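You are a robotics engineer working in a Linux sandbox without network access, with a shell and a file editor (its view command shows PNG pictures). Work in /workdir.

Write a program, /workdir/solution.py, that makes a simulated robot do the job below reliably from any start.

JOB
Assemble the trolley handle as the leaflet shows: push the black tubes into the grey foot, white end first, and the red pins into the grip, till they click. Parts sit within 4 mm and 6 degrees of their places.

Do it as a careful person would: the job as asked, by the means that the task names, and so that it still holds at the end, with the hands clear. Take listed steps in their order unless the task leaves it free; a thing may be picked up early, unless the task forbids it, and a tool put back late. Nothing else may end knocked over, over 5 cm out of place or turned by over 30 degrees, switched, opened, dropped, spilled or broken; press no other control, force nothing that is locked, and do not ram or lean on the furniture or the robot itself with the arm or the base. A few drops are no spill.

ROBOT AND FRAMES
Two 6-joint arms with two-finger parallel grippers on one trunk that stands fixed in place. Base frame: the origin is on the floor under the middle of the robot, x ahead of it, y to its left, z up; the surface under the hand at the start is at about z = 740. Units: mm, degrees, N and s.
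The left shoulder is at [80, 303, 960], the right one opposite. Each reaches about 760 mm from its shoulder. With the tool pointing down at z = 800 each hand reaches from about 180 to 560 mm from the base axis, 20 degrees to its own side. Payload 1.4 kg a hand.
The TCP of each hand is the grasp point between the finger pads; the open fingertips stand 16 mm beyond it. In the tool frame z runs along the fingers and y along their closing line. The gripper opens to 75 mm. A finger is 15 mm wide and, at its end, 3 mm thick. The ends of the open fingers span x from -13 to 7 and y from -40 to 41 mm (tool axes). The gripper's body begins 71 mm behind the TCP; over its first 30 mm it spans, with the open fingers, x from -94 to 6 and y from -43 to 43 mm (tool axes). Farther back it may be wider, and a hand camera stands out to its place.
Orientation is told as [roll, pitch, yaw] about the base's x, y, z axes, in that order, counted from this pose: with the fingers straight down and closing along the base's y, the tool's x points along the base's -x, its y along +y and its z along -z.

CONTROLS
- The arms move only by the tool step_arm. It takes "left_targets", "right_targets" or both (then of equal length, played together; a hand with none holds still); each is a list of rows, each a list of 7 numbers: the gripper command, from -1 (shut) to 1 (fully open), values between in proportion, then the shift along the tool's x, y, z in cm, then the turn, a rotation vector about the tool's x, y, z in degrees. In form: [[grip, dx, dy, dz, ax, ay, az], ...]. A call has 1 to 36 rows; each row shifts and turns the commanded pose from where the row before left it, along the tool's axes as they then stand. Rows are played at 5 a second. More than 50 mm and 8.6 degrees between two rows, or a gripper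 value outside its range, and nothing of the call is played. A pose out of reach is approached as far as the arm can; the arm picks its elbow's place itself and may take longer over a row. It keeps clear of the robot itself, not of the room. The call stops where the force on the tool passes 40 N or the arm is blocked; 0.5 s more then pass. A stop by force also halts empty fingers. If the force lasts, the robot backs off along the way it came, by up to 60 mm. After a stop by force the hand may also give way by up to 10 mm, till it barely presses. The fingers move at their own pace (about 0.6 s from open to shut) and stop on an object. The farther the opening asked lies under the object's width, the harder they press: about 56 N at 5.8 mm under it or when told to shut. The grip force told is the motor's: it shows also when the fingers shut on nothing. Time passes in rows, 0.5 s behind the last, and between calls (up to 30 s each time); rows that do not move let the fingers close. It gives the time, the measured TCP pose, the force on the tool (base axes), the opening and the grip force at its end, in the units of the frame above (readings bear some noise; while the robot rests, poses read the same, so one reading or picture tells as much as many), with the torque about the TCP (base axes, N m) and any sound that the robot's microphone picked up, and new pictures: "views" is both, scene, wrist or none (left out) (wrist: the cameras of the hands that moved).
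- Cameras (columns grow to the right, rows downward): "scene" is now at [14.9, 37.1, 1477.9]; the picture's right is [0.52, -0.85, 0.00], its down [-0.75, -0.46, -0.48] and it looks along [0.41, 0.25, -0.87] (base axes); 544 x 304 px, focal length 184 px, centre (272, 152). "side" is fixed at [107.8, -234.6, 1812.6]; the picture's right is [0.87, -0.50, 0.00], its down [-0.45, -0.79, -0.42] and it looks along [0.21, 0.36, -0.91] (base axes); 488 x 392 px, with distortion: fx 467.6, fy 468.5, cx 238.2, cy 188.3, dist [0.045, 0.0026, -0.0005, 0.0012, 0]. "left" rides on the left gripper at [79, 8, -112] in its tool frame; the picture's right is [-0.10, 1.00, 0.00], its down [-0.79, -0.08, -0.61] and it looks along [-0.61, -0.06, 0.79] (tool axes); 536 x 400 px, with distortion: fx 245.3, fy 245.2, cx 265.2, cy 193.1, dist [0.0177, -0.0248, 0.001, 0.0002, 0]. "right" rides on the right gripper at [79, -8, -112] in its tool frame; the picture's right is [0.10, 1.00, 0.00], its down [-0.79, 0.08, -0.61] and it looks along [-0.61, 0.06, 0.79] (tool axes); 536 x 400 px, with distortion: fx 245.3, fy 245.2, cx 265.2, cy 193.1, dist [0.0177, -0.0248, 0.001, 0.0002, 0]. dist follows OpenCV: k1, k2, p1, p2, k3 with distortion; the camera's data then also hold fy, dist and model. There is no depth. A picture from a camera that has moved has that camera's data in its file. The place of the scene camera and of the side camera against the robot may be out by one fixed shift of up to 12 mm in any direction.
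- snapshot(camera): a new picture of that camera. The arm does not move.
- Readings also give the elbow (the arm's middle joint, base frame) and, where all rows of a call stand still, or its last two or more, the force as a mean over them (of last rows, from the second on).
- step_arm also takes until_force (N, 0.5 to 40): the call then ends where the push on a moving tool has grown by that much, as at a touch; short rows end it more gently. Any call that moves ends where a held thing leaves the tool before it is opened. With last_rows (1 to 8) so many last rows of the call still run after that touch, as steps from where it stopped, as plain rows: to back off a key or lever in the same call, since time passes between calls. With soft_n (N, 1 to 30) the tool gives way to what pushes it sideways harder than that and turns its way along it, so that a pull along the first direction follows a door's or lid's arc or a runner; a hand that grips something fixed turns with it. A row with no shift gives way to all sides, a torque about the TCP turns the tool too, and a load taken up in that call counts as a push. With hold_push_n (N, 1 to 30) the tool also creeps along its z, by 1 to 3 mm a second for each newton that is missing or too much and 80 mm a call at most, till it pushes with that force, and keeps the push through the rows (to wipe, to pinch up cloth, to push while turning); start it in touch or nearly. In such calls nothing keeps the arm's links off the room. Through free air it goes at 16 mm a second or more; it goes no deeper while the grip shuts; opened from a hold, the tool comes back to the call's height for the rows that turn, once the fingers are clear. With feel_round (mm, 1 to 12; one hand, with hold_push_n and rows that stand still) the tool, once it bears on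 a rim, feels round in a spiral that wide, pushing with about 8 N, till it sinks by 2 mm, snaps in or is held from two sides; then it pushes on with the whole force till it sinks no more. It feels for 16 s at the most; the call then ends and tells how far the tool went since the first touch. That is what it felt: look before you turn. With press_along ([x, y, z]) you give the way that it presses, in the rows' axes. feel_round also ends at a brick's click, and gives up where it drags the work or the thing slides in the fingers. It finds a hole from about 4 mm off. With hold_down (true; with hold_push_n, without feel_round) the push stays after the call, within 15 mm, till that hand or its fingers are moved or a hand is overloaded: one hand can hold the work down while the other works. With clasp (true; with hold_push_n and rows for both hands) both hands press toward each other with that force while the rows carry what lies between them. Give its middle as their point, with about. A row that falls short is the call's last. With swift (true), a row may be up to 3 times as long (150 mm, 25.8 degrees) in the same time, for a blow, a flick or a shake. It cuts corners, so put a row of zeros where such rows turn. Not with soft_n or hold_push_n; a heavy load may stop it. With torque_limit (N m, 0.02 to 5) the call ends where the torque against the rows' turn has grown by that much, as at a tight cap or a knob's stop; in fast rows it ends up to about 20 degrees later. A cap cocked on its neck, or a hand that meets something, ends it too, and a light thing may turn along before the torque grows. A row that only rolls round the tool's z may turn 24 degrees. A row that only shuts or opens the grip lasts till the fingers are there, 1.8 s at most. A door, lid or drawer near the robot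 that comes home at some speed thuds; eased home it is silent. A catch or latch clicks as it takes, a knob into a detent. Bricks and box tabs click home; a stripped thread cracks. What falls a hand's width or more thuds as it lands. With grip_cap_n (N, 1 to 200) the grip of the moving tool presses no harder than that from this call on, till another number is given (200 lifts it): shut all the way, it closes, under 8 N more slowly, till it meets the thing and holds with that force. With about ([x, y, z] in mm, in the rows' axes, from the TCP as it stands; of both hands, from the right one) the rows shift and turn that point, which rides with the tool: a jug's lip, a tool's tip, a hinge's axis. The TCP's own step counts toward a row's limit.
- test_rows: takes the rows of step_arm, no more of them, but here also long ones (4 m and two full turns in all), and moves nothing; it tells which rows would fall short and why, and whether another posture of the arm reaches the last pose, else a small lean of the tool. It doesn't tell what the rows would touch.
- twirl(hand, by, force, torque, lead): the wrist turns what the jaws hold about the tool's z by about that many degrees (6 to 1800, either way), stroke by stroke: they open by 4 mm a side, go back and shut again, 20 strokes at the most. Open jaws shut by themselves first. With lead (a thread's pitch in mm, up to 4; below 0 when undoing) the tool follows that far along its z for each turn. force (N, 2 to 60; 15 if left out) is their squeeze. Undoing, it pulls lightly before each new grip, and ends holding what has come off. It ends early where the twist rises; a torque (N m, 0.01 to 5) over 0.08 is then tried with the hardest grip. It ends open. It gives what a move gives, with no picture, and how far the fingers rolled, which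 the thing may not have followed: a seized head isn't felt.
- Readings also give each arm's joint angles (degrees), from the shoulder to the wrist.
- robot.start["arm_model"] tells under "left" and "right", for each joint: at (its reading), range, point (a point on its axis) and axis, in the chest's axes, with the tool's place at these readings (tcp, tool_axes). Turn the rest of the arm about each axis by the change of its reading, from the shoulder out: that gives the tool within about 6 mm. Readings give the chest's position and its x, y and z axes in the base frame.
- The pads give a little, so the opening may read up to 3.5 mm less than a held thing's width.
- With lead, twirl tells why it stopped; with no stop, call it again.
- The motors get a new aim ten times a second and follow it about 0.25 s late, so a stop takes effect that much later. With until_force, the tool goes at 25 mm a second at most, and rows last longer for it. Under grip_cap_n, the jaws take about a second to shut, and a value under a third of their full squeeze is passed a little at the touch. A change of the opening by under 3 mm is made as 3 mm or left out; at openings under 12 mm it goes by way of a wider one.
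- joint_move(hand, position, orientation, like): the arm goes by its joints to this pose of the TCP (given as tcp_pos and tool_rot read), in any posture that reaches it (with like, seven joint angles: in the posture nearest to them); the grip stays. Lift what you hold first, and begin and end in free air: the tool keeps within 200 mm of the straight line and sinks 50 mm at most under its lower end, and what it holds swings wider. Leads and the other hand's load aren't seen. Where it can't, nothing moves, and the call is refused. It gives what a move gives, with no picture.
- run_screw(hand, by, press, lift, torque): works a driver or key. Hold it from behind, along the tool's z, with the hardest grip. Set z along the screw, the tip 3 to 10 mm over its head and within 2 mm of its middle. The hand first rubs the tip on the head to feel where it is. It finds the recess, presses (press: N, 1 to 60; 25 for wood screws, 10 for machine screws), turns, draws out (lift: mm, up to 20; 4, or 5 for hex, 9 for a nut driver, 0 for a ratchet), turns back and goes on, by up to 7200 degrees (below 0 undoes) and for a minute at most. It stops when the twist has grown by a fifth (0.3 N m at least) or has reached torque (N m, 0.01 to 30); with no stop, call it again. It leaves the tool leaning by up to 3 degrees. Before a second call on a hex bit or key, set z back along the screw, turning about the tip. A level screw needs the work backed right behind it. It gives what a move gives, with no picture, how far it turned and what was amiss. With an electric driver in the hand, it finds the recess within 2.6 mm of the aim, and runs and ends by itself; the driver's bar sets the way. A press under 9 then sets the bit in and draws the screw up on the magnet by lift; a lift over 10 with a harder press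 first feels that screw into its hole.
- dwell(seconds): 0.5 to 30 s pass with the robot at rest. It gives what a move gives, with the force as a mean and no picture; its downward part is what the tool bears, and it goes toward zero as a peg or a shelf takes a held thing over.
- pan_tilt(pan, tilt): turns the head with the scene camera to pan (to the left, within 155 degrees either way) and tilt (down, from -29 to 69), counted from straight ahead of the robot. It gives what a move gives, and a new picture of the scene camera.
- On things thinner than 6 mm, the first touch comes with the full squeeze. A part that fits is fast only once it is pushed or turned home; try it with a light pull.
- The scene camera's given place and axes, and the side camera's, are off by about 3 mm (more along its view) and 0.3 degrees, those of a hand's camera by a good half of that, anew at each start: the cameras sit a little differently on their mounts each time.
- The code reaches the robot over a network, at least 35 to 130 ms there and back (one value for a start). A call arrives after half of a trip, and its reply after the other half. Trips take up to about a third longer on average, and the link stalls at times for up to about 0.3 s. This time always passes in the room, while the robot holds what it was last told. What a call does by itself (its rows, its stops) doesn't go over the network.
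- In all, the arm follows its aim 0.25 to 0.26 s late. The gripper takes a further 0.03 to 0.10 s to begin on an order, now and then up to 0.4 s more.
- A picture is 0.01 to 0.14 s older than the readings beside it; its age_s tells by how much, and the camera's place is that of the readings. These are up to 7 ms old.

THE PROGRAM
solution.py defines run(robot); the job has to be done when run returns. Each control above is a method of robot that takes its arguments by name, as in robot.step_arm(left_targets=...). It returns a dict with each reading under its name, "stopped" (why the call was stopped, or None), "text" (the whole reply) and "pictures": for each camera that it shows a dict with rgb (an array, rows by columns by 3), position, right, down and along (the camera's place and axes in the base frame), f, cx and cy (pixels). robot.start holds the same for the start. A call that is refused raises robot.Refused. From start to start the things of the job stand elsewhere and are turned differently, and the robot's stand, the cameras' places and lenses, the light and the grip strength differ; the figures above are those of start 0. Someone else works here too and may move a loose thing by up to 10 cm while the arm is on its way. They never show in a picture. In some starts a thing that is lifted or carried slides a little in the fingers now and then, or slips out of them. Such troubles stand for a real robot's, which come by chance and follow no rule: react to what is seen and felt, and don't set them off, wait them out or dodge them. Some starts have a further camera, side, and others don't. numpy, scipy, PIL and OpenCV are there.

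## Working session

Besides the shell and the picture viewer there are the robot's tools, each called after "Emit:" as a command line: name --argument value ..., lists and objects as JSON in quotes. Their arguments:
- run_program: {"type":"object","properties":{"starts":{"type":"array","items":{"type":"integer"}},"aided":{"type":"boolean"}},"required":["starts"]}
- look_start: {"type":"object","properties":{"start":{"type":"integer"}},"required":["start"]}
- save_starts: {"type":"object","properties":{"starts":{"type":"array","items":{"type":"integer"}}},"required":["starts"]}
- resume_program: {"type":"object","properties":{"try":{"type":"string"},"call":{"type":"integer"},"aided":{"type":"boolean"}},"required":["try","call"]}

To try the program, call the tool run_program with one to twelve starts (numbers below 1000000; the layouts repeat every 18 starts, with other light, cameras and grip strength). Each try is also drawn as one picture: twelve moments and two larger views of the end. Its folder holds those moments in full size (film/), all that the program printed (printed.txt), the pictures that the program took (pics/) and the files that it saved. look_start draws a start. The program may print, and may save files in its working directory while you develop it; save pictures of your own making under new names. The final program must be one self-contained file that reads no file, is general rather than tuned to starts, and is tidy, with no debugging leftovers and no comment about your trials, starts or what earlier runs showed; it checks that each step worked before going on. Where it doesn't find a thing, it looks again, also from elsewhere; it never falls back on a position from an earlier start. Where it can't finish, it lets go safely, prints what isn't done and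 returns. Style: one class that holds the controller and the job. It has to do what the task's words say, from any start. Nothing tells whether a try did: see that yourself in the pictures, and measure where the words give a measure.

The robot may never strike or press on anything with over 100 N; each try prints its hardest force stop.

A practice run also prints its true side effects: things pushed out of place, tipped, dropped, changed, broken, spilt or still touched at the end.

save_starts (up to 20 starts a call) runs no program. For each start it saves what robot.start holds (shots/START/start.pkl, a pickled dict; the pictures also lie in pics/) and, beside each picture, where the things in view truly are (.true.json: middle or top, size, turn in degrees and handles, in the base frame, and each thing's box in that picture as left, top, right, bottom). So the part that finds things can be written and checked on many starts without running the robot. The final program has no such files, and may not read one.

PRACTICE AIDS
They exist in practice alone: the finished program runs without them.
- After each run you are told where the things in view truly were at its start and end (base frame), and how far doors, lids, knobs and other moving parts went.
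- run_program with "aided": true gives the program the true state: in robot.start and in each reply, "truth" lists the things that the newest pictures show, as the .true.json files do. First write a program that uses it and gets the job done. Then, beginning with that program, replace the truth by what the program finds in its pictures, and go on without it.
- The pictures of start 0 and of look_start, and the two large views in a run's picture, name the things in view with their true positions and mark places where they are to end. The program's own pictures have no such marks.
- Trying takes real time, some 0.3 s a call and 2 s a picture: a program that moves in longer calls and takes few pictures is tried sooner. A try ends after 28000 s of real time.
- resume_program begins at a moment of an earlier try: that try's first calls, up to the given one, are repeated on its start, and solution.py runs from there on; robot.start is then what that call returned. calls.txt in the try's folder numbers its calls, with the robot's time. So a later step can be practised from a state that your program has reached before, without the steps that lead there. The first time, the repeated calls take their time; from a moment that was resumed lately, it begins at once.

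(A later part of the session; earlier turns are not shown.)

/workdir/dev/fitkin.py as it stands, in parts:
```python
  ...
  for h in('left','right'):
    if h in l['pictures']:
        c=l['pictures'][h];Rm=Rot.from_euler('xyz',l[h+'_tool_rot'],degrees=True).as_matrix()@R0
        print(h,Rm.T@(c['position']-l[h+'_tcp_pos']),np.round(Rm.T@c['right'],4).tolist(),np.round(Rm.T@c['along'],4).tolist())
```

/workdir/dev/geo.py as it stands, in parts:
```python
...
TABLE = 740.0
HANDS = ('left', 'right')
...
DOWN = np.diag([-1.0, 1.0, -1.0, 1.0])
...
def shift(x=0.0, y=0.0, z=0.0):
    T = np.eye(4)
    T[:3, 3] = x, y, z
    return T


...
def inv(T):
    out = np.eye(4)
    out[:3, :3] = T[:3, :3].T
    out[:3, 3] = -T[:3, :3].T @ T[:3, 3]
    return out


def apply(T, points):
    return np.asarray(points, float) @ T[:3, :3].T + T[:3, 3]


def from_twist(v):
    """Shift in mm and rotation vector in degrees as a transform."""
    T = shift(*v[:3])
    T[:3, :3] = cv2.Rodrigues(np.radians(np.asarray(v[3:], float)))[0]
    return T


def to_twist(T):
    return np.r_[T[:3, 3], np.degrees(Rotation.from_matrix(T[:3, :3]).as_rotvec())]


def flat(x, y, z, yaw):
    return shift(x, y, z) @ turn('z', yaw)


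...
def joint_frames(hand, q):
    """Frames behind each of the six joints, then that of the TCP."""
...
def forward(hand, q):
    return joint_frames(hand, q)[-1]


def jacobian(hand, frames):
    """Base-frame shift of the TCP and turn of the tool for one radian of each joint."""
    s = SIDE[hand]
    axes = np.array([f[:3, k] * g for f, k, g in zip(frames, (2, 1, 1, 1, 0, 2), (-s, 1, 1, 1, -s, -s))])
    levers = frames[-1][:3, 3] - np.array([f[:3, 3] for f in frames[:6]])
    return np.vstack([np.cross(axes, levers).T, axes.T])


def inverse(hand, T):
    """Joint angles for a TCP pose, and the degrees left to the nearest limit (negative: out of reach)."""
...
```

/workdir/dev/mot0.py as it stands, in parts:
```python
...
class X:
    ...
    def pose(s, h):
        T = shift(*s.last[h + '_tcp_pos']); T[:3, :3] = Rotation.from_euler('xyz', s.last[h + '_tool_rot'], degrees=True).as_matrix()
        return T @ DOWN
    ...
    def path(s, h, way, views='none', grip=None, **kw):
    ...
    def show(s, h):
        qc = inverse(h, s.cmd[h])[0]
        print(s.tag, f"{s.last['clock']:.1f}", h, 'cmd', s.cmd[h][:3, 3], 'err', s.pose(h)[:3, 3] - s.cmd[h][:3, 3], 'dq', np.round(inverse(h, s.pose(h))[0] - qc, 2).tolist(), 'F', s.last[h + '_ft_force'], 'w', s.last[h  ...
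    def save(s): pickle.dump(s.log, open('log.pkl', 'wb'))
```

```bash
cd /workdir; cat > dev/shapes.py <<'E'


# ---------------------------------------------------------------- shapes
# A part's frame: x across the handle, y toward the foot's closed back, z up, origin in its middle.

def block(xs, ys, zs):
    return np.array([(x, y, z) for x in xs for y in ys for z in zs], float)


def sleeve(x, outer, bore):
    """Four walls round a rectangular bore along y; outer and bore list (y, half width, half height)."""
    rings = list(outer) + list(bore)
    walls = [[(x + s * a, y, e * b) for y, a, b in rings for s in (-1, 1)] for e in (-1, 1)]
    walls += [[(x + e * a, y, s * b) for y, a, b in rings for s in (-1, 1)] for e in (-1, 1)]
    return [np.array(w, float) for w in walls]


def ring(x, y, z, radius, count=16):
    a = np.arange(count) * 2 * np.pi / count
    return np.c_[x + radius * np.cos(a), y + radius * np.sin(a), np.full(count, float(z))]


def outline(points, normal, closed=True):
    """A line drawn on a face, such as the rim of a hole."""
    points = np.asarray(points, float)
    ends = np.roll(points, -1, 0)
    return [(a, b, np.array(normal, float)) for a, b in list(zip(points, ends))[:None if closed else -1]]


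def web(half, y0, y1, height, ribs, wall):
    solids = [block((-half, half), (y0, y0 + wall), (-height, height)), block((-half, half), (y1 - wall, y1), (-height, height)),
              block((-half, half), (y0 + wall, y1 - wall), (-1, 1))]
    return solids + [block((x - wall / 2, x + wall / 2), (y0 + wall, y1 - wall), (-height, height)) for x in (-ribs, 0, ribs)]


def hull_planes(points):
    return np.unique(np.round(ConvexHull(points).equations, 6), axis=0)


def stack_planes(solids):
    planes = [hull_planes(s) for s in solids]
    most = max(len(p) for p in planes)
    return np.array([np.vstack([p] + [p[:1]] * (most - len(p))) for p in planes], np.float32)


def depth_in(planes, points):
    """How far each point lies outside the nearest solid (negative: inside)."""
    d = np.asarray(points, np.float32) @ planes[..., :3].reshape(-1, 3).T + planes[..., 3].ravel()
    return d.reshape(len(points), *planes.shape[:2]).max(2).min(1)


def make_shape(solids, marks=(), pitch=2.0):
    """Points along every true edge of a union of convex solids, with the faces that meet there."""
    edges = [(a, b, n, n, -1) for a, b, n in marks]
    for k, points in enumerate(solids):
        hull = ConvexHull(points)
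        for i, near in enumerate(hull.neighbors):
            for j in near[near > i]:
                n, m = hull.equations[i, :3], hull.equations[j, :3]
                if n @ m < 0.9995:
                    a, b = np.intersect1d(hull.simplices[i], hull.simplices[j])
                    edges.append((points[a], points[b], n, m, k))
    rows = []
    for a, b, n, m, k in edges:
        length = np.linalg.norm(b - a)
        count = int(np.ceil(length / pitch))
        rows += [np.r_[a + (b - a) * (i + 0.5) / count, (b - a) / length, n, m, length / count, k] for i in range(count)]
    rows = np.array(rows)
    planes = stack_planes(solids)
    point, along, n, drawn = rows[:, :3], rows[:, 3:6], rows[:, 6:9], rows[:, 13] < 0
    angles = (np.arange(24) + 0.5) * np.pi / 12
    filled = np.array([depth_in(planes, point + 0.2 * (np.cos(a) * n + np.sin(a) * np.cross(along, n))) < 0 for a in angles]).sum(0)
    smooth = ((n * rows[:, 9:12]).sum(1) > 0.8) & ~drawn
    keep = drawn | (filled < 21) & ((filled != 12) | smooth)
    return NS(point=point[keep], along=along[keep], faces=rows[keep, 6:12].reshape(-1, 2, 3), length=rows[keep, 12], drawn=drawn[keep],
              smooth=smooth[keep], hollow=(filled > 12)[keep] & ~drawn[keep], planes=planes, solids=solids)


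def ray_hits(planes, eye, points, reach, grow=0.0):
    """Whether the line from the eye toward each point meets a solid within `reach` times the way to it."""
    normals = planes[..., :3].reshape(-1, 3)
    gap = (grow - normals @ eye - planes[..., 3].ravel()).astype(np.float32)
    rate = (points - eye).astype(np.float32) @ normals.T
    t = (gap / np.where(np.abs(rate) < 1e-6, 1e-6, rate)).reshape(len(points), *planes.shape[:2])
    entering = rate.reshape(t.shape) <= -1e-6
    enter, leave = np.where(entering, t, 0).max(2), np.where(entering, np.inf, t).min(2)
    return ((enter < leave) & (enter < np.reshape(reach, (-1, 1)))).any(1)
E
cat > dev/parts_fit.py <<'E'

P0 = dict(
 foot=dict(S=65, px=88, py0=12, py1=20, pz=13, r=2.5, ox=16.5, oz=12.5, y0=-20, mx=15, mz=11, bx=13.5, bz=9.5, fd=3, wy=-14, wz=10, rib=24, wall=2),
 bezel=dict(S=65, ox=16.5, oz=12.5, y1=15, y0=-15, ym=-7, fx=19, fz=13, mx=15.3, mz=11.3, bx=13.5, bz=9.5, fd=3, nx=13.5, nz=9.5, cx=11.3, cz=7.3, nd=3, wy=9, wz=10, rib=24, wall=2),
 grip=dict(S=65, ox=15.5, oz=13, y1=39, y0=-39, yb=-13, r=14, mx=13, mz=9, bx=11, bz=7, fd=3, hy=24, hr=3.5, depth=30),
 outer=dict(a=13, b=9, y1=115, y0=-115, yw=107, ch=2, cl=4, wall=1.5),
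 inner=dict(a=10.5, b=6.5, y1=135, hy=120, hr=3.5, wall=1.2),
)
def rounded(hx, y0, y1, hz, r):
    d = [(np.cos(a) * np.cos(e), np.sin(a) * np.cos(e), np.sin(e)) for a in np.radians([0, 30, 60, 90]) for e in np.radians([0, 30, 60])] + [(0, 0, 1)]
    return np.array([(sx * (hx - r + r * u), (y1 - r + r * v) if sy > 0 else (y0 + r - r * v), sz * (hz - r + r * w)) for u, v, w in d for sx in (-1, 1) for sy in (-1, 1) for sz in (-1, 1)])
def build(kind, p):
    p = NS(**p); marks = []
    if kind == 'foot':
        so = [rounded(p.px, p.py0, p.py1, p.pz, p.r)] + web(p.S - p.ox, p.wy, p.py0, p.wz, p.rib, p.wall)
        for x in (-p.S, p.S): so += sleeve(x, [(p.y0, p.ox, p.oz), (p.py0, p.ox, p.oz)], [(p.y0, p.mx, p.mz), (p.y0 + p.fd, p.bx, p.bz), (p.py0, p.bx, p.bz)])
    if kind == 'bezel':
        so = web(p.S - p.ox, p.y0, p.wy, p.wz, p.rib, p.wall)
        for x in (-p.S, p.S):
            so += sleeve(x, [(p.ym, p.ox, p.oz), (p.y1, p.ox, p.oz)], [(p.y1, p.mx, p.mz), (p.y1 - p.fd, p.bx, p.bz), (p.ym, p.bx, p.bz)])
            so += sleeve(x, [(p.ym, p.fx, p.fz), (p.y0, p.fx, p.fz)], [(p.y0, p.nx, p.nz), (p.y0 + p.nd, p.cx, p.cz), (p.ym, p.cx, p.cz)])
    if kind == 'grip':
        w = p.S + p.ox
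        so = [np.array([(s * (w - p.r + p.r * np.cos(a)), p.y0 + p.r - p.r * np.sin(a), z) for s in (-1, 1) for a in np.radians(np.arange(0, 91, 15)) for z in (-p.oz, p.oz)] + list(block((-w, w), [p.yb], (-p.oz, p.oz))))]
        for x in (-p.S, p.S):
            so += sleeve(x, [(p.yb, p.ox, p.oz), (p.y1, p.ox, p.oz)], [(p.y1, p.mx, p.mz), (p.y1 - p.fd, p.bx, p.bz), (p.yb, p.bx, p.bz)])
            marks += outline(ring(x, p.hy, p.oz, p.hr), (0, 0, 1))
    if kind == 'outer':
        so = sleeve(0, [(p.y0, p.a, p.b), (p.yw, p.a, p.b)], [(y, p.a - p.wall, p.b - p.wall) for y in (p.y0, p.yw)])
        so.append(np.vstack([block((-p.a, p.a), (p.yw, p.y1 - p.cl), (-p.b, p.b)), block((p.ch - p.a, p.a - p.ch), [p.y1], (p.ch - p.b, p.b - p.ch))]))
        for n, q in (((0, 0, 1), block((-p.a, p.a), [p.yw], [p.b])), ((1, 0, 0), block([p.a], [p.yw], (-p.b, p.b))), ((-1, 0, 0), block([-p.a], [p.yw], (-p.b, p.b)))): marks += outline(q, n, False)
    if kind == 'inner':
        so = sleeve(0, [(y, p.a, p.b) for y in (-p.y1, p.y1)], [(y, p.a - p.wall, p.b - p.wall) for y in (-p.y1, p.y1)])
        for y in (-p.hy, p.hy): marks += outline(ring(0, y, p.b, p.hr), (0, 0, 1))
    return so, marks
E
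cat > dev/vis.py <<'E'


# ---------------------------------------------------------------- pictures

def finger_solids(width):
    solids = []
    for s in (-1, 1):
        cuts = [block((6, far), (s * width / 2, s * (width / 2 + thick)), [z])
                for z, far, thick in ((16, -6, 3), (-9, -24, 9), (-48, -60, 25), (-56, -92, 26), (-69, -92, 26))]
        solids += [np.vstack(cuts[0:2]), np.vstack(cuts[1:3]), np.vstack(cuts[2:5])]
    return solids


def hand_solids(width):
    """Fingers, body and motor of a hand in the tool's frame."""
    return finger_solids(width) + [block((-94, 5), (-46, 46), (-101, -62)), block((-75, -13), (-31, 31), (-250, -101))]


def camera_pose(picture):
    T = shift(*picture['position'])
    u, _, v = np.linalg.svd(np.c_[picture['right'], picture['down'], picture['along']])
    T[:3, :3] = u @ v
    return T


def make_view(picture):
    rgb = picture['rgb'].astype(np.float32)
    soft = cv2.GaussianBlur(rgb, (0, 0), 0.7)
    logs = np.log(soft + 8)
    blue, light = logs[..., 2] - logs[..., 0], logs.mean(2)
    lit = light > np.log(60)
    counts, bins = np.histogram(blue[lit & (blue > 0.14)], np.arange(0.14, 1.0, 0.01))
    mat_blue = bins[np.convolve(counts, np.ones(7), 'same').argmax()] + 0.005
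    like = lit & (np.abs(blue - mat_blue) < 0.06)
    mat_light = np.median(light[like]) if like.any() else 5.0
    mat = np.clip((blue - mat_blue + 0.2) / 0.12, 0, 1) * np.clip((light - mat_light + 0.85) / 0.3, 0, 1)
    shades = np.dstack([rgb.mean(2), 0.7 * (soft[..., 2] - soft[..., 0]), mat]).astype(np.float32)
    return NS(rgb=rgb, shades=shades, mat=mat.astype(np.float32), blue=blue - mat_blue, light=light - mat_light,
              red=np.clip((logs[..., 0] - logs[..., 1] - 0.3) / 0.4, 0, 1), pose=camera_pose(picture),
              focal=np.array([picture['f'], picture.get('fy', picture['f'])]), centre=np.array([picture['cx'], picture['cy']]) - 0.5,
              dist=np.asarray(picture.get('dist', np.zeros(5)), float), size=np.array(rgb.shape[1::-1]), covered=np.zeros(rgb.shape[:2], np.uint8))


def project(view, points):
    """Pixels of points given in the camera's frame."""
    z = np.maximum(points[..., 2], 1.0)
    x, y = points[..., 0] / z, points[..., 1] / z
    r2 = np.minimum(x * x + y * y, 2.6)
    k1, k2, p1, p2, k3 = view.dist
    radial = 1 + r2 * (k1 + r2 * (k2 + r2 * k3))
    bent = np.stack([x * radial + 2 * p1 * x * y + p2 * (r2 + 2 * x * x), y * radial + p1 * (r2 + 2 * y * y) + 2 * p2 * x * y], -1)
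    return bent * view.focal + view.centre


def paint(view, solids, T, canvas):
    """Fill the outlines of convex solids whose frame stands at T in the camera's."""
    for solid in solids:
        p = apply(T, solid)
        ahead, behind = p[p[:, 2] > 8], p[p[:, 2] <= 8]
        if len(ahead) and len(behind):
            a, b = np.repeat(ahead, len(behind), 0), np.tile(behind, (len(ahead), 1))
            ahead = np.vstack([ahead, a + (b - a) * ((a[:, 2] - 8) / (a[:, 2] - b[:, 2]))[:, None]])
        if len(ahead):
            cv2.fillConvexPoly(canvas, cv2.convexHull(np.clip(project(view, ahead) * 8, -1e5, 1e5).astype(np.int32)), 1, shift=3)
    return canvas


def lookup(image, pixels):
    flat_pixels = pixels.reshape(len(pixels), -1, 2).astype(np.float32)
    out = cv2.remap(image, flat_pixels, None, cv2.INTER_LINEAR, borderMode=cv2.BORDER_REPLICATE)
    return out.reshape(pixels.shape[:-1] + image.shape[2:])


def pixel_rates(view, T, points):
    """How the points' pixels move with a twist of their frame (mm and degrees)."""
    p = apply(T, points)
    lens = np.zeros((len(p), 2, 3))
    lens[:, 0, 0], lens[:, 1, 1] = view.focal[0] / p[:, 2], view.focal[1] / p[:, 2]
    lens[:, :, 2] = -view.focal * p[:, :2] / p[:, 2:] ** 2
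    by_shift = lens @ T[:3, :3]
    return np.concatenate([by_shift, np.radians(np.cross(points[:, None], by_shift))], 2)


def visible_edges(view, shape, T, others=(), covered=None):
    """The edge points that the camera can see of a shape at T; others lists (planes, pose, margin) of what may hide them."""
    eye = inv(T)[:3, 3]
    sight = eye - shape.point
    distance = np.linalg.norm(sight, axis=1)
    facing = np.einsum('nk,njk->nj', sight / distance[:, None], shape.faces)
    rim = (facing[:, 0] * facing[:, 1] < 0) & ~shape.hollow
    p = apply(T, shape.point)
    pixel = project(view, p)
    ok = np.where(shape.smooth, rim, facing.max(1) > np.where(shape.drawn, 0.25, 0.02))
    ok &= (p[:, 2] > 25) & (pixel > 3).all(1) & (pixel < view.size - 4).all(1)
    i = np.flatnonzero(ok)
    i = i[(view.covered if covered is None else covered)[pixel[i, 1].astype(int), pixel[i, 0].astype(int)] == 0]
    if len(i):
        i = i[~ray_hits(shape.planes, eye, shape.point[i], 1 - 0.6 / distance[i], -0.1)]
    for planes, pose, margin in others:
        if len(i):
            back = inv(pose)
            i = i[~ray_hits(planes, back[:3, 3], apply(back, p[i]), 1 - 1 / distance[i], margin)]
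    tangent = (project(view, apply(T, shape.point[i] + 0.2 * shape.along[i])) - pixel[i]) / 0.2
    span = np.linalg.norm(tangent, axis=1)
    i, tangent, span = i[span > 0.05], tangent[span > 0.05], span[span > 0.05]
    if not len(i):
        return None
    tangent /= span[:, None]
    normal = np.c_[-tangent[:, 1], tangent[:, 0]]
    across = np.c_[normal / view.focal, np.zeros(len(i))] * p[i, 2:]
    body = [ray_hits(shape.planes, eye, shape.point[i] + s * 1.2 * across @ T[:3, :3], 9.0) for s in (1, -1)]
    normal[body[0] & ~body[1]] *= -1
    return NS(index=i, point=shape.point[i], pixel=pixel[i], normal=normal, tangent=tangent, border=body[0] != body[1],
              weight=span * shape.length[i], rim=rim[i])


def edge_profiles(view, edges, reach):
    """Edge strength and likeness to the mat along each point's normal, every half pixel."""
    steps = np.arange(-reach - 2.5, reach + 2.6, 0.5)
    line = edges.pixel[:, None] + steps[None, :, None] * edges.normal[:, None]
    shades = sum(lookup(view.shades, line + t * edges.tangent[:, None]) for t in (-1.2, 0, 1.2)) / 3
    slope = (shades[:, 7:-3] - shades[:, 3:-7]) / 2
    return NS(steps=steps[5:-5], strength=np.hypot(slope[..., 0], slope[..., 1]), rise=slope[..., 0],
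              inside=shades[:, :-10, 2], outside=shades[:, 10:, 2], shades=shades)
E
cat > dev/fitdev.py <<'E'

def coarse(view, items, spread, cov=None):
    """items: (shape, T_cam). returns the camera correction (twist in the camera frame) by silhouette contrast"""
    P, N, W = [], [], []
    for shape, T in items:
        e = visible_edges(view, shape, T)
        if e is None: continue
        k = e.border
        if getattr(shape, 'mirror', False):
            k = (np.abs(e.point[:, 2] - 6.5) < .1) & ~shape.drawn[e.index]
            mid = project(view, apply(T, e.point * [0, 0.9, 1]))
            e.normal *= np.sign(((e.pixel - mid) * e.normal).sum(1))[:, None]
        P.append(apply(T, e.point[k])); N.append(e.normal[k]); W.append(e.weight[k])
    if not P: return np.eye(4), 0
    P, N, W = np.vstack(P), np.vstack(N), np.concatenate(W)
    rng = np.random.default_rng(0)
    k = rng.choice(len(P), 400, p=W / W.sum()); P, N = P[k], N[k]
    mean = np.zeros(6); C = np.diag(np.array(spread, float) ** 2); S0 = np.array(spread, float)
    for blur, n in ((5, 3000), (3.5, 1000), (2.5, 800), (1.5, 600), (1, 600), (1, 400)):
        m = cv2.GaussianBlur(view.mat, (0, 0), blur)
        th = rng.multivariate_normal(mean, C, n); th[0] = mean
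        Q = P[None] + th[:, None, :3] + np.cross(np.radians(th[:, None, 3:]), P[None])
        u = project(view, Q)
        sc = (lookup(m, u + N * (blur + 1)) - lookup(m, u - N * (blur + 1))).mean(1) - 0.002 * ((th / S0) ** 2).sum(1)
        top = np.argsort(-sc)[:20]
        mean = th[top[:8]].mean(0); C = np.cov(th[top].T) * 1.3 + np.diag(S0 ** 2) * 0.001
    return from_twist(mean), sc.max()

def match(view, shape, T, reach, others=()):
    e = visible_edges(view, shape, T, others)
    if e is None: return None
    pr = edge_profiles(view, e, reach)
    g = pr.strength
    peak = np.zeros_like(g, bool); peak[:, 1:-1] = (g[:, 1:-1] >= g[:, :-2]) & (g[:, 1:-1] > g[:, 2:])
    sc = peak * g ** 2 / (g ** 2 + 25) * np.exp(-0.5 * (pr.steps / (0.7 * reach)) ** 2)
    k = np.clip(sc.argmax(1), 1, g.shape[1] - 2); r = np.arange(len(k))
    a, b, c = g[r, k - 1], g[r, k], g[r, k + 1]
    off = pr.steps[k] + 0.25 * (a - c) / np.minimum(a - 2 * b + c, -1e-6)
    w = peak[r, k] * b ** 2 / (b ** 2 + 25) * (b > 2.0) * e.weight
    d = e.pixel[:, None] - e.pixel[None]
    ac = np.abs(np.einsum('ijk,ik->ij', d, e.normal)); al = np.abs(np.einsum('ijk,ik->ij', d, e.tangent))
    crowd = ((ac > 0.3) & (ac < 2.2) & (al < e.weight[None] / 2 + 0.5) & (np.abs(e.normal @ e.normal.T) > 0.9)).any(1)
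    w = w * np.where(crowd, np.where(e.border, 0.3, 0.0), 1)
    if getattr(shape, 'mirror', False): w = w * (e.point[:, 2] > 6.4)
    e.off, e.w, e.g = np.clip(off, -reach, reach), w, b
    e.target = e.pixel + e.normal * e.off[:, None]
    return e

def draw(view, items, scale=3, gamma=0.7):
    im = cv2.resize((255 * (view.rgb[..., ::-1] / 255) ** gamma).astype(np.uint8), None, fx=scale, fy=scale, interpolation=cv2.INTER_CUBIC)
    for shape, T in items:
        e = visible_edges(view, shape, T)
        if e is None: continue
        for u, b in zip(e.pixel, e.border): cv2.circle(im, tuple((((u + 0.5) * scale - 0.5) * 8).astype(int)), 7, (0, 255, 255) if b else (0, 0, 255), -1, cv2.LINE_AA, 3)
    return im

KIND = {'handle foot': 'foot', 'guide bezel': 'bezel', 'hand grip': 'grip', 'outer tube': 'outer', 'inner tube': 'inner', 'lock pin': 'pin', 'pin block': 'block'}
HALF = dict(foot=13, bezel=13, grip=13, outer=9, inner=6.5)
def truth_parts(truth):
    out = []
    for t in truth:
        k = KIND.get(t['name'])
        if k in HALF:
            T = flat(t['centre'][0], t['centre'][1], TABLE + HALF[k], t['yaw'] + (90 if k == 'grip' else 0))
            if k == 'grip': T = T @ shift(0, 1.5, 0)
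            out.append((k, T))
    return out
def tcp_of(l, h):
    T = shift(*l[h + '_tcp_pos']); T[:3, :3] = Rotation.from_euler('xyz', l[h + '_tool_rot'], degrees=True).as_matrix(); return T @ DOWN
def wrist_view(l, h):
    v = make_view(l['pictures'][h]); v.tcp = tcp_of(l, h); v.mount = inv(v.tcp) @ v.pose; v.hand = h
    v.covered = cv2.dilate(paint(v, hand_solids(l[h + '_gripper_width']), inv(v.mount), v.covered), np.ones((17, 17), np.uint8))
    v.q = inverse(h, v.tcp)[0]
    return v
E
cat dev/geo.py dev/shapes.py dev/parts_fit.py dev/vis.py dev/fitdev.py > dev/lib.py
cat > tmp/t.py <<'E'
import sys,pickle;sys.path.insert(0,'dev')
from lib import *
np.set_printoptions(precision=1,suppress=True,linewidth=200)
t0=time.time();SH={k:make_shape(*build(k,p)) for k,p in P0.items()};SH['inner'].mirror=True
print(time.time()-t0,{k:(len(s.point),s.planes.shape) for k,s in SH.items()})
L=pickle.load(open('runs/006_start0/log.pkl','rb'))
parts=truth_parts([l for l in L if l['tag']=='scene'][0]['truth'])
ims=[]
for l in [l for l in L if l['tag']=='view' and l['pictures']][::4]:
    v=wrist_view(l,l['hand']);t0=time.time()
    items=[(SH[k],inv(v.pose)@T) for k,T in parts]
    D,sc=coarse(v,items,[6,6,6,3,3,2.5])
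    C=v.pose@inv(D)
    print(l['hand'],round(sc,2),to_twist(inv(v.tcp)@C@inv(v.mount)),time.time()-t0)
    ims.append(draw(v,[(s,D@T) for s,T in items],1.15)[:350])
ims.append(ims[0]*0)
cv2.imwrite('tmp/a.png',np.vstack([np.hstack(ims[i:i+3]) for i in range(0,12,3)]))
E
python3 tmp/t.py
```

```text
0.8877177238464355 {'foot': (3670, (15, 114, 4)), 'bezel': (2426, (22, 11, 4)), 'grip': (1780, (9, 18, 4)), 'outer': (2031, (5, 10, 4)), 'inner': (2328, (4, 6, 4))}
left 0.63 [-7.7  7.1  0.3 -4.1 -0.3  6.7] 0.32662343978881836
left 0.57 [-1.9 -3.  -6.7 -1.5 -3.1  5.4] 0.2790842056274414
left 0.65 [-2.   0.9 -4.1 -1.7 -2.7  6. ] 0.297088623046875
left 0.69 [-2.3  1.8 -0.7  1.8 -0.4  5.6] 0.3128941059112549
left 0.59 [ 7.9 -5.6 -3.4  3.5  0.5  5.3] 0.21826171875
left 0.67 [  3.2 -12.3   1.9   3.1  -1.5   5.4] 0.21050763130187988
right 0.73 [-0.8 -0.7  1.3  1.4  0.5 -3.3] 0.2244555950164795
right 0.71 [ 0.5  2.   0.6  1.3 -1.3 -3. ] 0.20379257202148438
right 0.8 [-3.4  1.   3.8  0.9 -2.4 -2.6] 0.185075044631958
right 0.85 [ 3.1 -0.9 -0.2 -1.7 -0.7 -3. ] 0.1961820125579834
right 0.81 [ 2.4 -3.   2.3 -2.5 -0.6 -2.9] 0.19494199752807617
```

View /workdir/tmp/a.png

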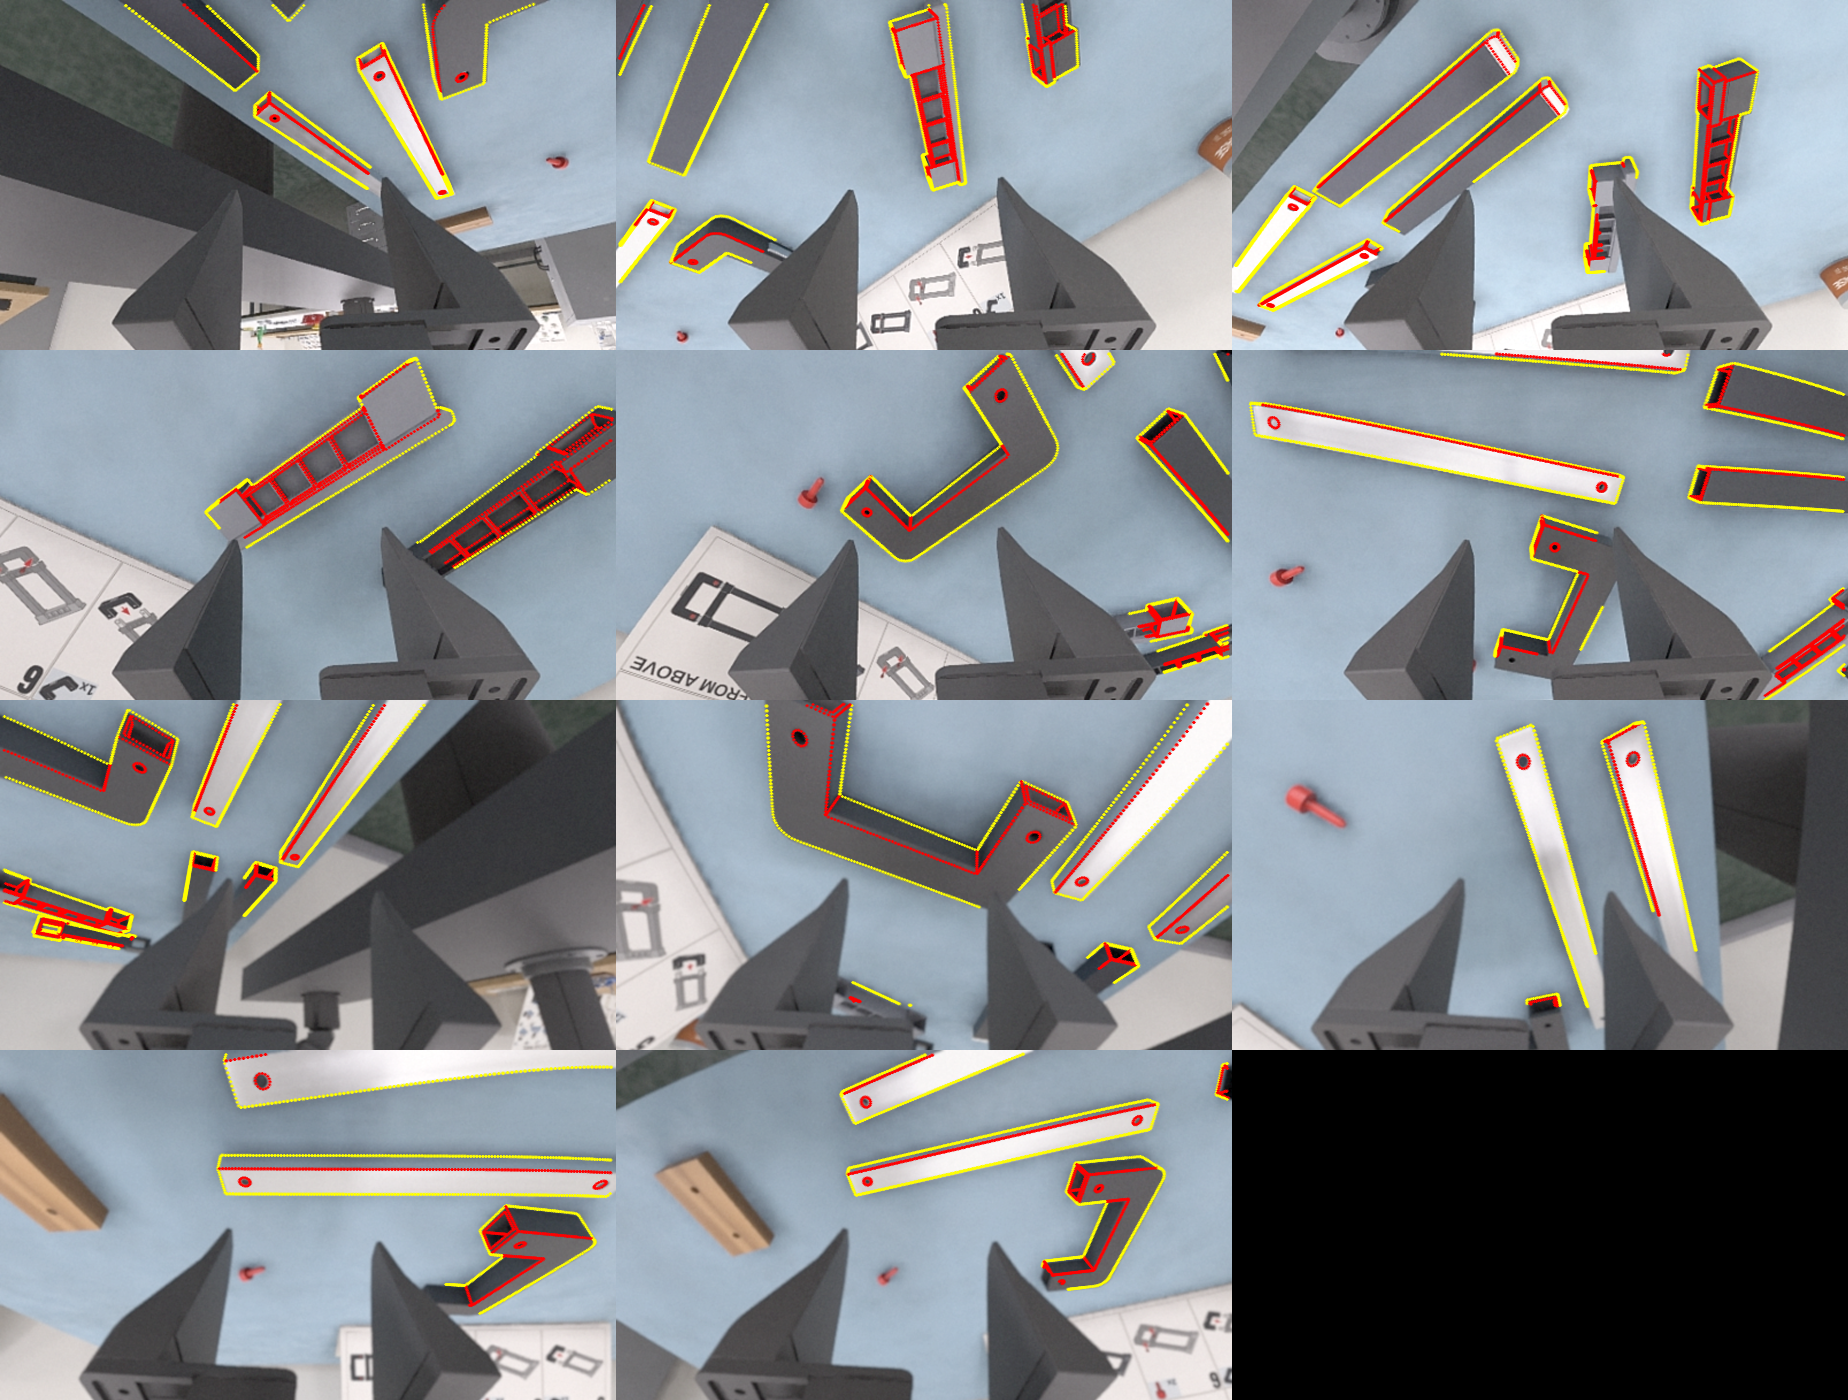

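```bash
cd /workdir; cat > dev/bundle.py <<'E'
import sys,pickle;sys.path.insert(0,'dev')
import lib
from lib import *
import inspect, scipy.sparse as sp, scipy.sparse.linalg as spl
np.set_printoptions(precision=1,suppress=True,linewidth=200)
src=inspect.getsource(make_shape).replace("length / count, k]","length / count, k, a, b, (i + 0.5) / count]").replace("planes=planes,","planes=planes, rows=rows[keep],")
exec(src)
def shape_with_d(kind,p):
    so,mk=build(kind,p); s=make_shape(so,mk); s.mirror=kind=='inner'
    def verts(so,mk): return np.vstack(so+[np.array([a,b]) for a,b,n in mk])
    V=verts(so,mk); sid=np.concatenate([np.full(len(x),i) for i,x in enumerate(so)]+[[-1,-1] for m in mk])
    from scipy.spatial import cKDTree
    tr=cKDTree(np.c_[V,sid*1000.]); k=s.rows[:,13:14]*1000
    ia=tr.query(np.c_[s.rows[:,14:17],k])[1]; ib=tr.query(np.c_[s.rows[:,17:20],k])[1]; t=s.rows[:,20:21]
    D=[]
    for n in p:
        dV=(verts(*build(kind,{**p,n:p[n]+.01}))-V)/.01; D.append(dV[ia]*(1-t)+dV[ib]*t)
    s.D=np.stack(D,2); return s
P={k:dict(v) for k,v in P0.items()}
SH={k:shape_with_d(k,p) for k,p in P.items()}
views=[];scenes=[]
for run in sys.argv[1:]:
    run,_,sel=run.partition(':')
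    L=pickle.load(open(f'runs/{run}/log.pkl','rb'))
    tr=[l for l in L if l.get('tag')=='scene']
    if sel: tr=[pickle.load(open('runs/006_start0/log.pkl','rb'))[3]]; L=[L[i] for i in eval(sel)]
    parts=[list(x)+[x[1].copy()] for x in truth_parts(tr[0]['truth'])]; scenes.append(parts)
    for l in L:
        if l.get('tag','view')!='view' or not l['pictures']: continue
        h=list(l['pictures'])[0]; v=wrist_view(l,h); v.parts=parts; v.scene=len(scenes)-1; v.run=run; v.force=l[h+'_ft_force']; v.cmd=l.get('cmd',{}).get(h)
        D,sc=coarse(v,[(SH[k],inv(v.pose)@T) for k,T,_ in parts],[6,6,6,3,3,2.5])
        v.C=v.pose@inv(D); v.sc=sc
        if sc>0.4: views.append(v)
        else: print('skip',run,sc)
        del v.blue,v.light,v.red; v.rgb=v.rgb.astype(np.uint8)
print(len(views))
pidx={};n=6*len(views)
for s in scenes:
    for p in s: pidx[id(p)]=n; n+=3
sidx={}
for k in P: sidx[k]=n; n+=len(P[k])
for it,reach in enumerate([4,4,3,3,2,2,1.5,1.5]):
    H=np.zeros((n,n));g=np.zeros(n);rs=[]
    for j,v in enumerate(views):
        Ts=[inv(v.C)@p[1] for p in v.parts]; v.H=np.zeros((6,6))
        for p,T in zip(v.parts,Ts):
            if np.linalg.norm(T[:3,3])>520: continue
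            e=match(v,SH[p[0]],T,reach,[(SH[o[0]].planes[:,:],To,1.0) for o,To in zip(v.parts,Ts) if o is not p and o[0]!='foot' and np.linalg.norm(To[:3,3]-T[:3,3])<200])
            if e is None: continue
            Jb=np.einsum('nk,nkj->nj',e.normal,pixel_rates(v,T,e.point))
            Jc=-np.einsum('nk,nkj->nj',e.normal,pixel_rates(v,np.eye(4),apply(T,e.point)))
            Js=np.einsum('nk,nkj->nj',Jb[:,:3],SH[p[0]].D[e.index])
            J=np.c_[Jc,Jb[:,[0,1,5]],Js]; w=e.w/(1+(e.off/(0.3*reach))**2)/3
            if it<2: w=w*np.where(e.border|(p[0]=='inner'),1,0.1)
            ix=np.r_[6*j+np.arange(6),pidx[id(p)]+np.arange(3),sidx[p[0]]+np.arange(len(P[p[0]]))]
            H[np.ix_(ix,ix)]+=J.T@(J*w[:,None]); g[ix]+=J.T@(w*e.off); rs.append(np.abs(e.off[e.w>0.3])); v.H+=Jc.T@(Jc*w[:,None])
        H[6*j:6*j+6,6*j:6*j+6]+=np.diag([.02]*3+[.2]*3)
    for s in scenes:
        for p in s:
            i=pidx[id(p)]; H[i:i+3,i:i+3]+=np.eye(3)*4; g[i:i+3]+=4*to_twist(inv(p[1])@p[2])[[0,1,5]]
    FIX={'foot':['px','pz','py1'],'bezel':['y0','fz'],'grip':['oz','y1'],'outer':['y1','b'],'inner':['y1','b']}
    for k in P:
        for i,nm in enumerate(P[k]):
            w=1e5 if nm in FIX[k] or it<1 else 2.; H[sidx[k]+i,sidx[k]+i]+=w; g[sidx[k]+i]+=w*(P0[k][nm]-P[k][nm])
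    d=np.linalg.solve(H,g)
    for j,v in enumerate(views): v.C=v.C@from_twist(d[6*j:6*j+6])
    for s in scenes:
        for p in s: i=pidx[id(p)]; p[1]=p[1]@flat(d[i],d[i+1],0,d[i+2])
    for k in P:
        for i,nm in enumerate(P[k]): P[k][nm]+=d[sidx[k]+i]
    SH={k:shape_with_d(k,p) for k,p in P.items()}
    print(it,np.median(np.concatenate(rs)),flush=True)
for k in P: print(k,{a:round(float(b),2) for a,b in P[k].items()})
pickle.dump(dict(P=P,views=[dict(run=v.run,hand=v.hand,q=v.q,tcp=v.tcp,mount=v.mount,C=v.C,H=v.H,force=v.force,cmd=v.cmd) for v in views],scenes=scenes),open('tmp/bundle.pkl','wb'))
for j,v in enumerate(views[-16:]): cv2.imwrite(f'tmp/ov{j:02d}.png',draw(v,[(SH[k],inv(v.C)@T) for k,T,_ in v.parts],3))
E
time python3 dev/bundle.py 006_start0 006_start13 006_start15 '005_start0:[1,2,3,4,5,8,9,10,11,12,14]'
```

```text
skip 006_start13 0.3918217829913784
142
0 0.6245401315391064
1 0.3053804636001587
2 0.18795634806156158
3 0.18566299229860306
4 0.1755126714706421
5 0.16559310257434845
6 0.15734678506851196
7 0.1539977341890335
foot {'S': 65.19, 'px': 88.0, 'py0': 9.41, 'py1': 20.0, 'pz': 13.0, 'r': 2.36, 'ox': 16.89, 'oz': 12.77, 'y0': -19.76, 'mx': 14.99, 'mz': 11.1, 'bx': 13.47, 'bz': 9.47, 'fd': 1.75, 'wy': -13.98, 'wz': 11.91, 'rib': 24.09, 'wall': 1.2}
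bezel {'S': 65.04, 'ox': 16.86, 'oz': 12.98, 'y1': 14.6, 'y0': -15.0, 'ym': -5.79, 'fx': 18.82, 'fz': 13.0, 'mx': 16.77, 'mz': 13.02, 'bx': 13.16, 'bz': 9.3, 'fd': 2.78, 'nx': 12.77, 'nz': 8.84, 'cx': 11.0, 'cz': 6.87, 'nd': 3.09, 'wy': 10.04, 'wz': 10.88, 'rib': 23.96, 'wall': 2.08}
grip {'S': 65.27, 'ox': 15.39, 'oz': 12.99, 'y1': 39.0, 'y0': -38.59, 'yb': -9.22, 'r': 14.89, 'mx': 12.88, 'mz': 8.45, 'bx': 10.76, 'bz': 6.63, 'fd': 2.8, 'hy': 24.45, 'hr': 3.26, 'depth': 30.0}
outer {'a': 12.86, 'b': 8.99, 'y1': 115.0, 'y0': -115.05, 'yw': 104.65, 'ch': 1.35, 'cl': 3.44, 'wall': 0.03}
inner {'a': 10.74, 'b': 6.5, 'y1': 135.0, 'hy': 120.66, 'hr': 3.36, 'wall': 1.2}
real	2m26.523s
user	4m17.951s
sys	0m5.752s
```

```bash
cd /workdir; python3 - <<'E'
import cv2,numpy as np
c=lambda f,x0,y0,x1,y1:cv2.imread(f'tmp/ov{f:02d}.png')[y0*3:y1*3,x0*3:x1*3]
cv2.imwrite('tmp/a.png',np.vstack([c(7,0,0,520,180),c(12,0,0,520,170),c(14,0,20,520,140)]))
E
cat > dev/fiterr.py <<'E'
import sys,pickle;sys.path.insert(0,'dev')
from lib import *
from scipy.optimize import least_squares
np.set_printoptions(precision=2,suppress=True,linewidth=200)
B=pickle.load(open('tmp/bundle.pkl','rb'))
MASS=[(1,(0,0,130),1.3),(2,(-55,0,120),1.0),(3,(0,0,40),0.45),(4,(0,0,0),0.35),(5,(0,0,70),0.7)]
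def grav(h,q):
    F=joint_frames(h,q); J=jacobian(h,F); t=np.zeros(6)
    for k,c,m in MASS:
        p=apply(F[k],c)
        for j in range(k+1): t[j]+=J[3:,j]@np.cross(p-F[j][:3,3],[0,0,-9.81*m])/1000
    return t
for run in ('006_start0','006_start13','006_start15'):
  for h in HANDS:
    V=[v for v in B['views'] if v['run']==run and v['hand']==h]
    for v in V:
        v['tau']=grav(h,v['q']); cov=np.linalg.inv(v['H']/4+np.eye(6)*1e-3)+np.diag([.3**2]*3+[.06**2]*3); v['L']=np.linalg.cholesky(np.linalg.inv(cov)).T
    def res(x,mode,raw=False):
        o=[]
        for v in V:
            q=v['q']+x[:6]
            if mode>=1: q=q+x[12:18]*v['tau']
            if mode>=2: q=q+x[18:24]*np.tanh(v['tau']/0.05)
            C=forward(h,q)@from_twist(x[6:12])@v['mount']
            if mode==3: C=from_twist(x[24:30])@C
            e=to_twist(inv(v['C'])@C); o.append(e if raw else v['L']@e)
        if raw: return np.array(o)
        return np.r_[np.concatenate(o),x[:6]/3,x[6:9]/2,x[9:12]/.3,x[12:18]/1,x[18:24]/.5,x[24:27]/3,x[27:30]/.3]
    for mode in (0,1,2,3):
        r=least_squares(res,np.zeros(30),args=(mode,),loss='soft_l1'); x=r.x
        print(run,h,mode,round(r.cost),'off',x[:6],'mnt',x[6:12],*(['c',x[12:18]] if mode else []),*(['b',x[18:24]] if mode>1 else []),*(['base',x[24:]] if mode>2 else []),'med',np.median(abs(res(x,mode,True)),0))
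E
python3 dev/fiterr.py
```

```text
006_start0 left 0 592 off [ 0.9  -2.33  3.71 -5.11 -0.88 -4.52] mnt [ 1.56 -0.51 -3.54 -0.18  0.14  0.03] med [3.3  2.29 4.02 0.41 0.22 0.17]
006_start0 left 1 474 off [ 0.85 -5.01  5.56 -4.63 -0.74 -4.55] mnt [ 0.53 -0.1  -0.68 -0.01  0.28  0.03] c [-0.    0.22 -0.33  2.19 -3.05  0.  ] med [3.63 2.51 3.02 0.38 0.15 0.15]
006_start0 left 2 463 off [ 0.83 -4.61  4.99 -4.72 -0.66 -4.57] mnt [ 1.22 -0.53 -1.62 -0.02  0.27  0.03] c [ 0.    0.22 -0.26  0.6  -8.07  0.  ] b [-0.   -0.07  0.07  0.33  0.55  0.  ] med [2.69 2.58 2.69 0.3  0.15 0.18]
006_start0 left 3 89 off [-0.35  0.02  0.35 -4.15 -0.73 -5.9 ] mnt [ 0.   -2.16 -0.45 -0.01  0.2   0.05] c [ 0.    0.03  0.01  1.11  0.45 -0.  ] b [-0.    0.    0.01 -0.07  0.11  0.  ] base [-7.66 -7.76  2.91 -0.09 -0.43  0.13] med [0.83 0.26 0.48 0.15 0.15 0.1 ]
006_start0 right 0 272 off [ 0.06 -0.1   1.39 -2.1  -0.34 -2.53] mnt [ 0.72  1.06 -4.58  0.47 -0.22 -0.04] med [1.02 2.46 1.3  0.47 0.32 0.24]
006_start0 right 1 200 off [ 0.2  -2.07  2.05 -1.62 -0.06 -2.35] mnt [ 1.08  0.73  0.97  0.19 -0.21 -0.03] c [-0.    0.13 -0.13  1.2   1.63  0.  ] med [0.64 1.21 0.82 0.34 0.21 0.16]
006_start0 right 2 196 off [ 0.19 -2.11  2.22 -1.63 -0.07 -2.38] mnt [ 0.91  0.63  1.01  0.19 -0.22 -0.03] c [-0.    0.13 -0.17  0.57  1.75  0.  ] b [ 0.   -0.05  0.05  0.19  0.02  0.  ] med [0.57 1.09 0.93 0.33 0.22 0.21]
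006_start0 right 3 105 off [-0.76  0.56  0.8  -1.72 -0.72 -3.01] mnt [ 0.45  0.7  -0.56  0.04 -0.36 -0.03] c [-0.    0.05 -0.06  0.09  2.79 -0.  ] b [-0.    0.02  0.02  0.28 -0.03  0.  ] base [14.18  0.67 -0.27 -0.07 -1.33  0.18] med [0.53 0.5  0.59 0.15 0.14 0.11]
006_start13 left 0 839 off [ 0.54 -3.74  7.36 -9.59  0.74  2.09] mnt [ 3.73  0.45 -9.4   0.01 -0.21 -0.03] med [8.46 4.96 4.91 0.48 0.18 0.17]
006_start13 left 1 794 off [ 0.28 -7.23  7.38 -7.76  0.6   1.84] mnt [ 4.05  0.06 -0.67  0.09  0.05 -0.02] c [ 0.    0.24 -0.14  0.57 -1.59  0.  ] med [6.38 3.89 3.61 0.41 0.19 0.28]
006_start13 left 2 771 off [ 0.31 -6.9   7.85 -8.36  0.28  1.86] mnt [ 3.   -0.69 -2.94  0.14  0.01 -0.  ] c [-0.    0.24 -0.18  0.62 28.91  0.  ] b [ 0.   -0.08  0.08  0.17 -3.28  0.  ] med [6.52 3.87 3.91 0.44 0.42 0.26]
006_start13 left 3 74 off [ 0.1  -0.47  0.56 -6.22  0.18  1.56] mnt [ 0.07 -0.5  -0.14  0.01  0.01 -0.01] c [-0.    0.06  0.01  0.31 -0.13 -0.  ] b [ 0.   -0.01  0.02  0.05  0.27 -0.  ] base [-12.6    4.31  -1.04   0.3   -0.7    0.22] med [0.3  0.5  0.39 0.15 0.09 0.11]
006_start13 right 0 161 off [-0.57  1.03 -0.97  1.21 -0.51 -4.37] mnt [ 1.53 -1.03 -3.27  0.1   0.3  -0.01] med [0.61 1.24 0.75 0.27 0.22 0.12]
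006_start13 right 1 157 off [-0.58  1.4  -0.93  1.23 -0.54 -4.39] mnt [ 1.36 -1.03 -3.59  0.12  0.23 -0.01] c [ 0.   -0.03 -0.03  0.16  0.6   0.  ] med [0.74 1.21 0.74 0.22 0.2  0.1 ]
006_start13 right 2 155 off [-0.57  1.35 -0.91  1.23 -0.52 -4.38] mnt [ 1.47 -1.06 -3.59  0.1   0.22 -0.01] c [ 0.   -0.03 -0.03 -0.04  0.11 -0.  ] b [ 0.    0.03 -0.02  0.09  0.07  0.  ] med [0.96 1.24 0.71 0.26 0.22 0.1 ]
006_start13 right 3 66 off [-0.31 -0.5   0.88  1.14 -0.97 -3.86] mnt [ 1.55 -1.22 -1.21  0.16 -0.05 -0.01] c [-0.    0.06 -0.04  0.47  1.64  0.  ] b [ 0.   -0.01  0.02  0.05  0.04  0.  ] base [17.18  1.4  -1.55  0.   -0.61  0.2 ] med [0.39 0.59 0.63 0.15 0.12 0.09]
006_start15 left 0 267 off [-0.45  0.29 -0.79  0.96 -0.45  1.53] mnt [ 0.84 -0.58  0.75  0.03  0.11 -0.  ] med [1.21 1.61 1.34 0.34 0.25 0.23]
006_start15 left 1 232 off [-0.46 -0.82 -0.28  1.2  -0.51  1.51] mnt [ 0.6  -0.02  2.84 -0.1   0.01 -0.01] c [ 0.    0.09 -0.11  1.44 -0.22  0.  ] med [0.96 1.46 1.17 0.4  0.11 0.1 ]
006_start15 left 2 228 off [-0.47 -0.93 -0.26  1.36 -0.5   1.5 ] mnt [ 0.78  0.    3.29 -0.09 -0.03 -0.01] c [ 0.    0.11 -0.15  2.12 -1.44 -0.  ] b [ 0.   -0.02 -0.01 -0.17  0.21  0.  ] med [0.97 1.29 1.23 0.35 0.17 0.1 ]
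006_start15 left 3 56 off [-0.25  0.42  0.42  0.02 -0.64  1.85] mnt [ 0.19 -0.74 -0.27 -0.11 -0.02 -0.  ] c [ 0.    0.03 -0.03  0.82  1.27  0.  ] b [0.   0.01 0.01 0.04 0.04 0.  ] base [15.13  3.29  0.51 -0.01 -0.84 -0.14] med [0.49 0.28 0.37 0.09 0.11 0.09]
006_start15 right 0 281 off [-1.3   2.88 -2.87  4.18  2.25 -5.35] mnt [ 1.41  2.07 -2.69 -0.3   0.48 -0.05] med [1.86 3.41 1.56 0.29 0.32 0.31]
006_start15 right 1 238 off [-1.27  4.88 -4.37  3.91  2.13 -5.28] mnt [ 1.52  1.46 -5.71 -0.11  0.46 -0.05] c [-0.   -0.16  0.27 -0.15 -0.78  0.  ] med [1.65 2.66 1.56 0.48 0.32 0.16]
006_start15 right 2 238 off [-1.28  4.76 -4.3   3.92  2.12 -5.29] mnt [ 1.55  1.53 -5.54 -0.1   0.46 -0.05] c [-0.   -0.15  0.27 -0.12 -1.59  0.  ] b [ 0.    0.07 -0.07 -0.01  0.11  0.  ] med [1.62 2.69 1.62 0.47 0.31 0.15]
006_start15 right 3 91 off [-0.12 -0.22  0.62  3.99  1.42 -3.96] mnt [ 1.85  0.8  -0.62  0.08 -0.02 -0.04] c [-0.    0.04 -0.01  0.6   1.21 -0.  ] b [-0.   -0.01  0.02  0.1   0.02  0.  ] base [25.5   0.21 -3.95 -0.17 -0.51  0.18] med [0.6  0.48 0.57 0.12 0.08 0.11]
```

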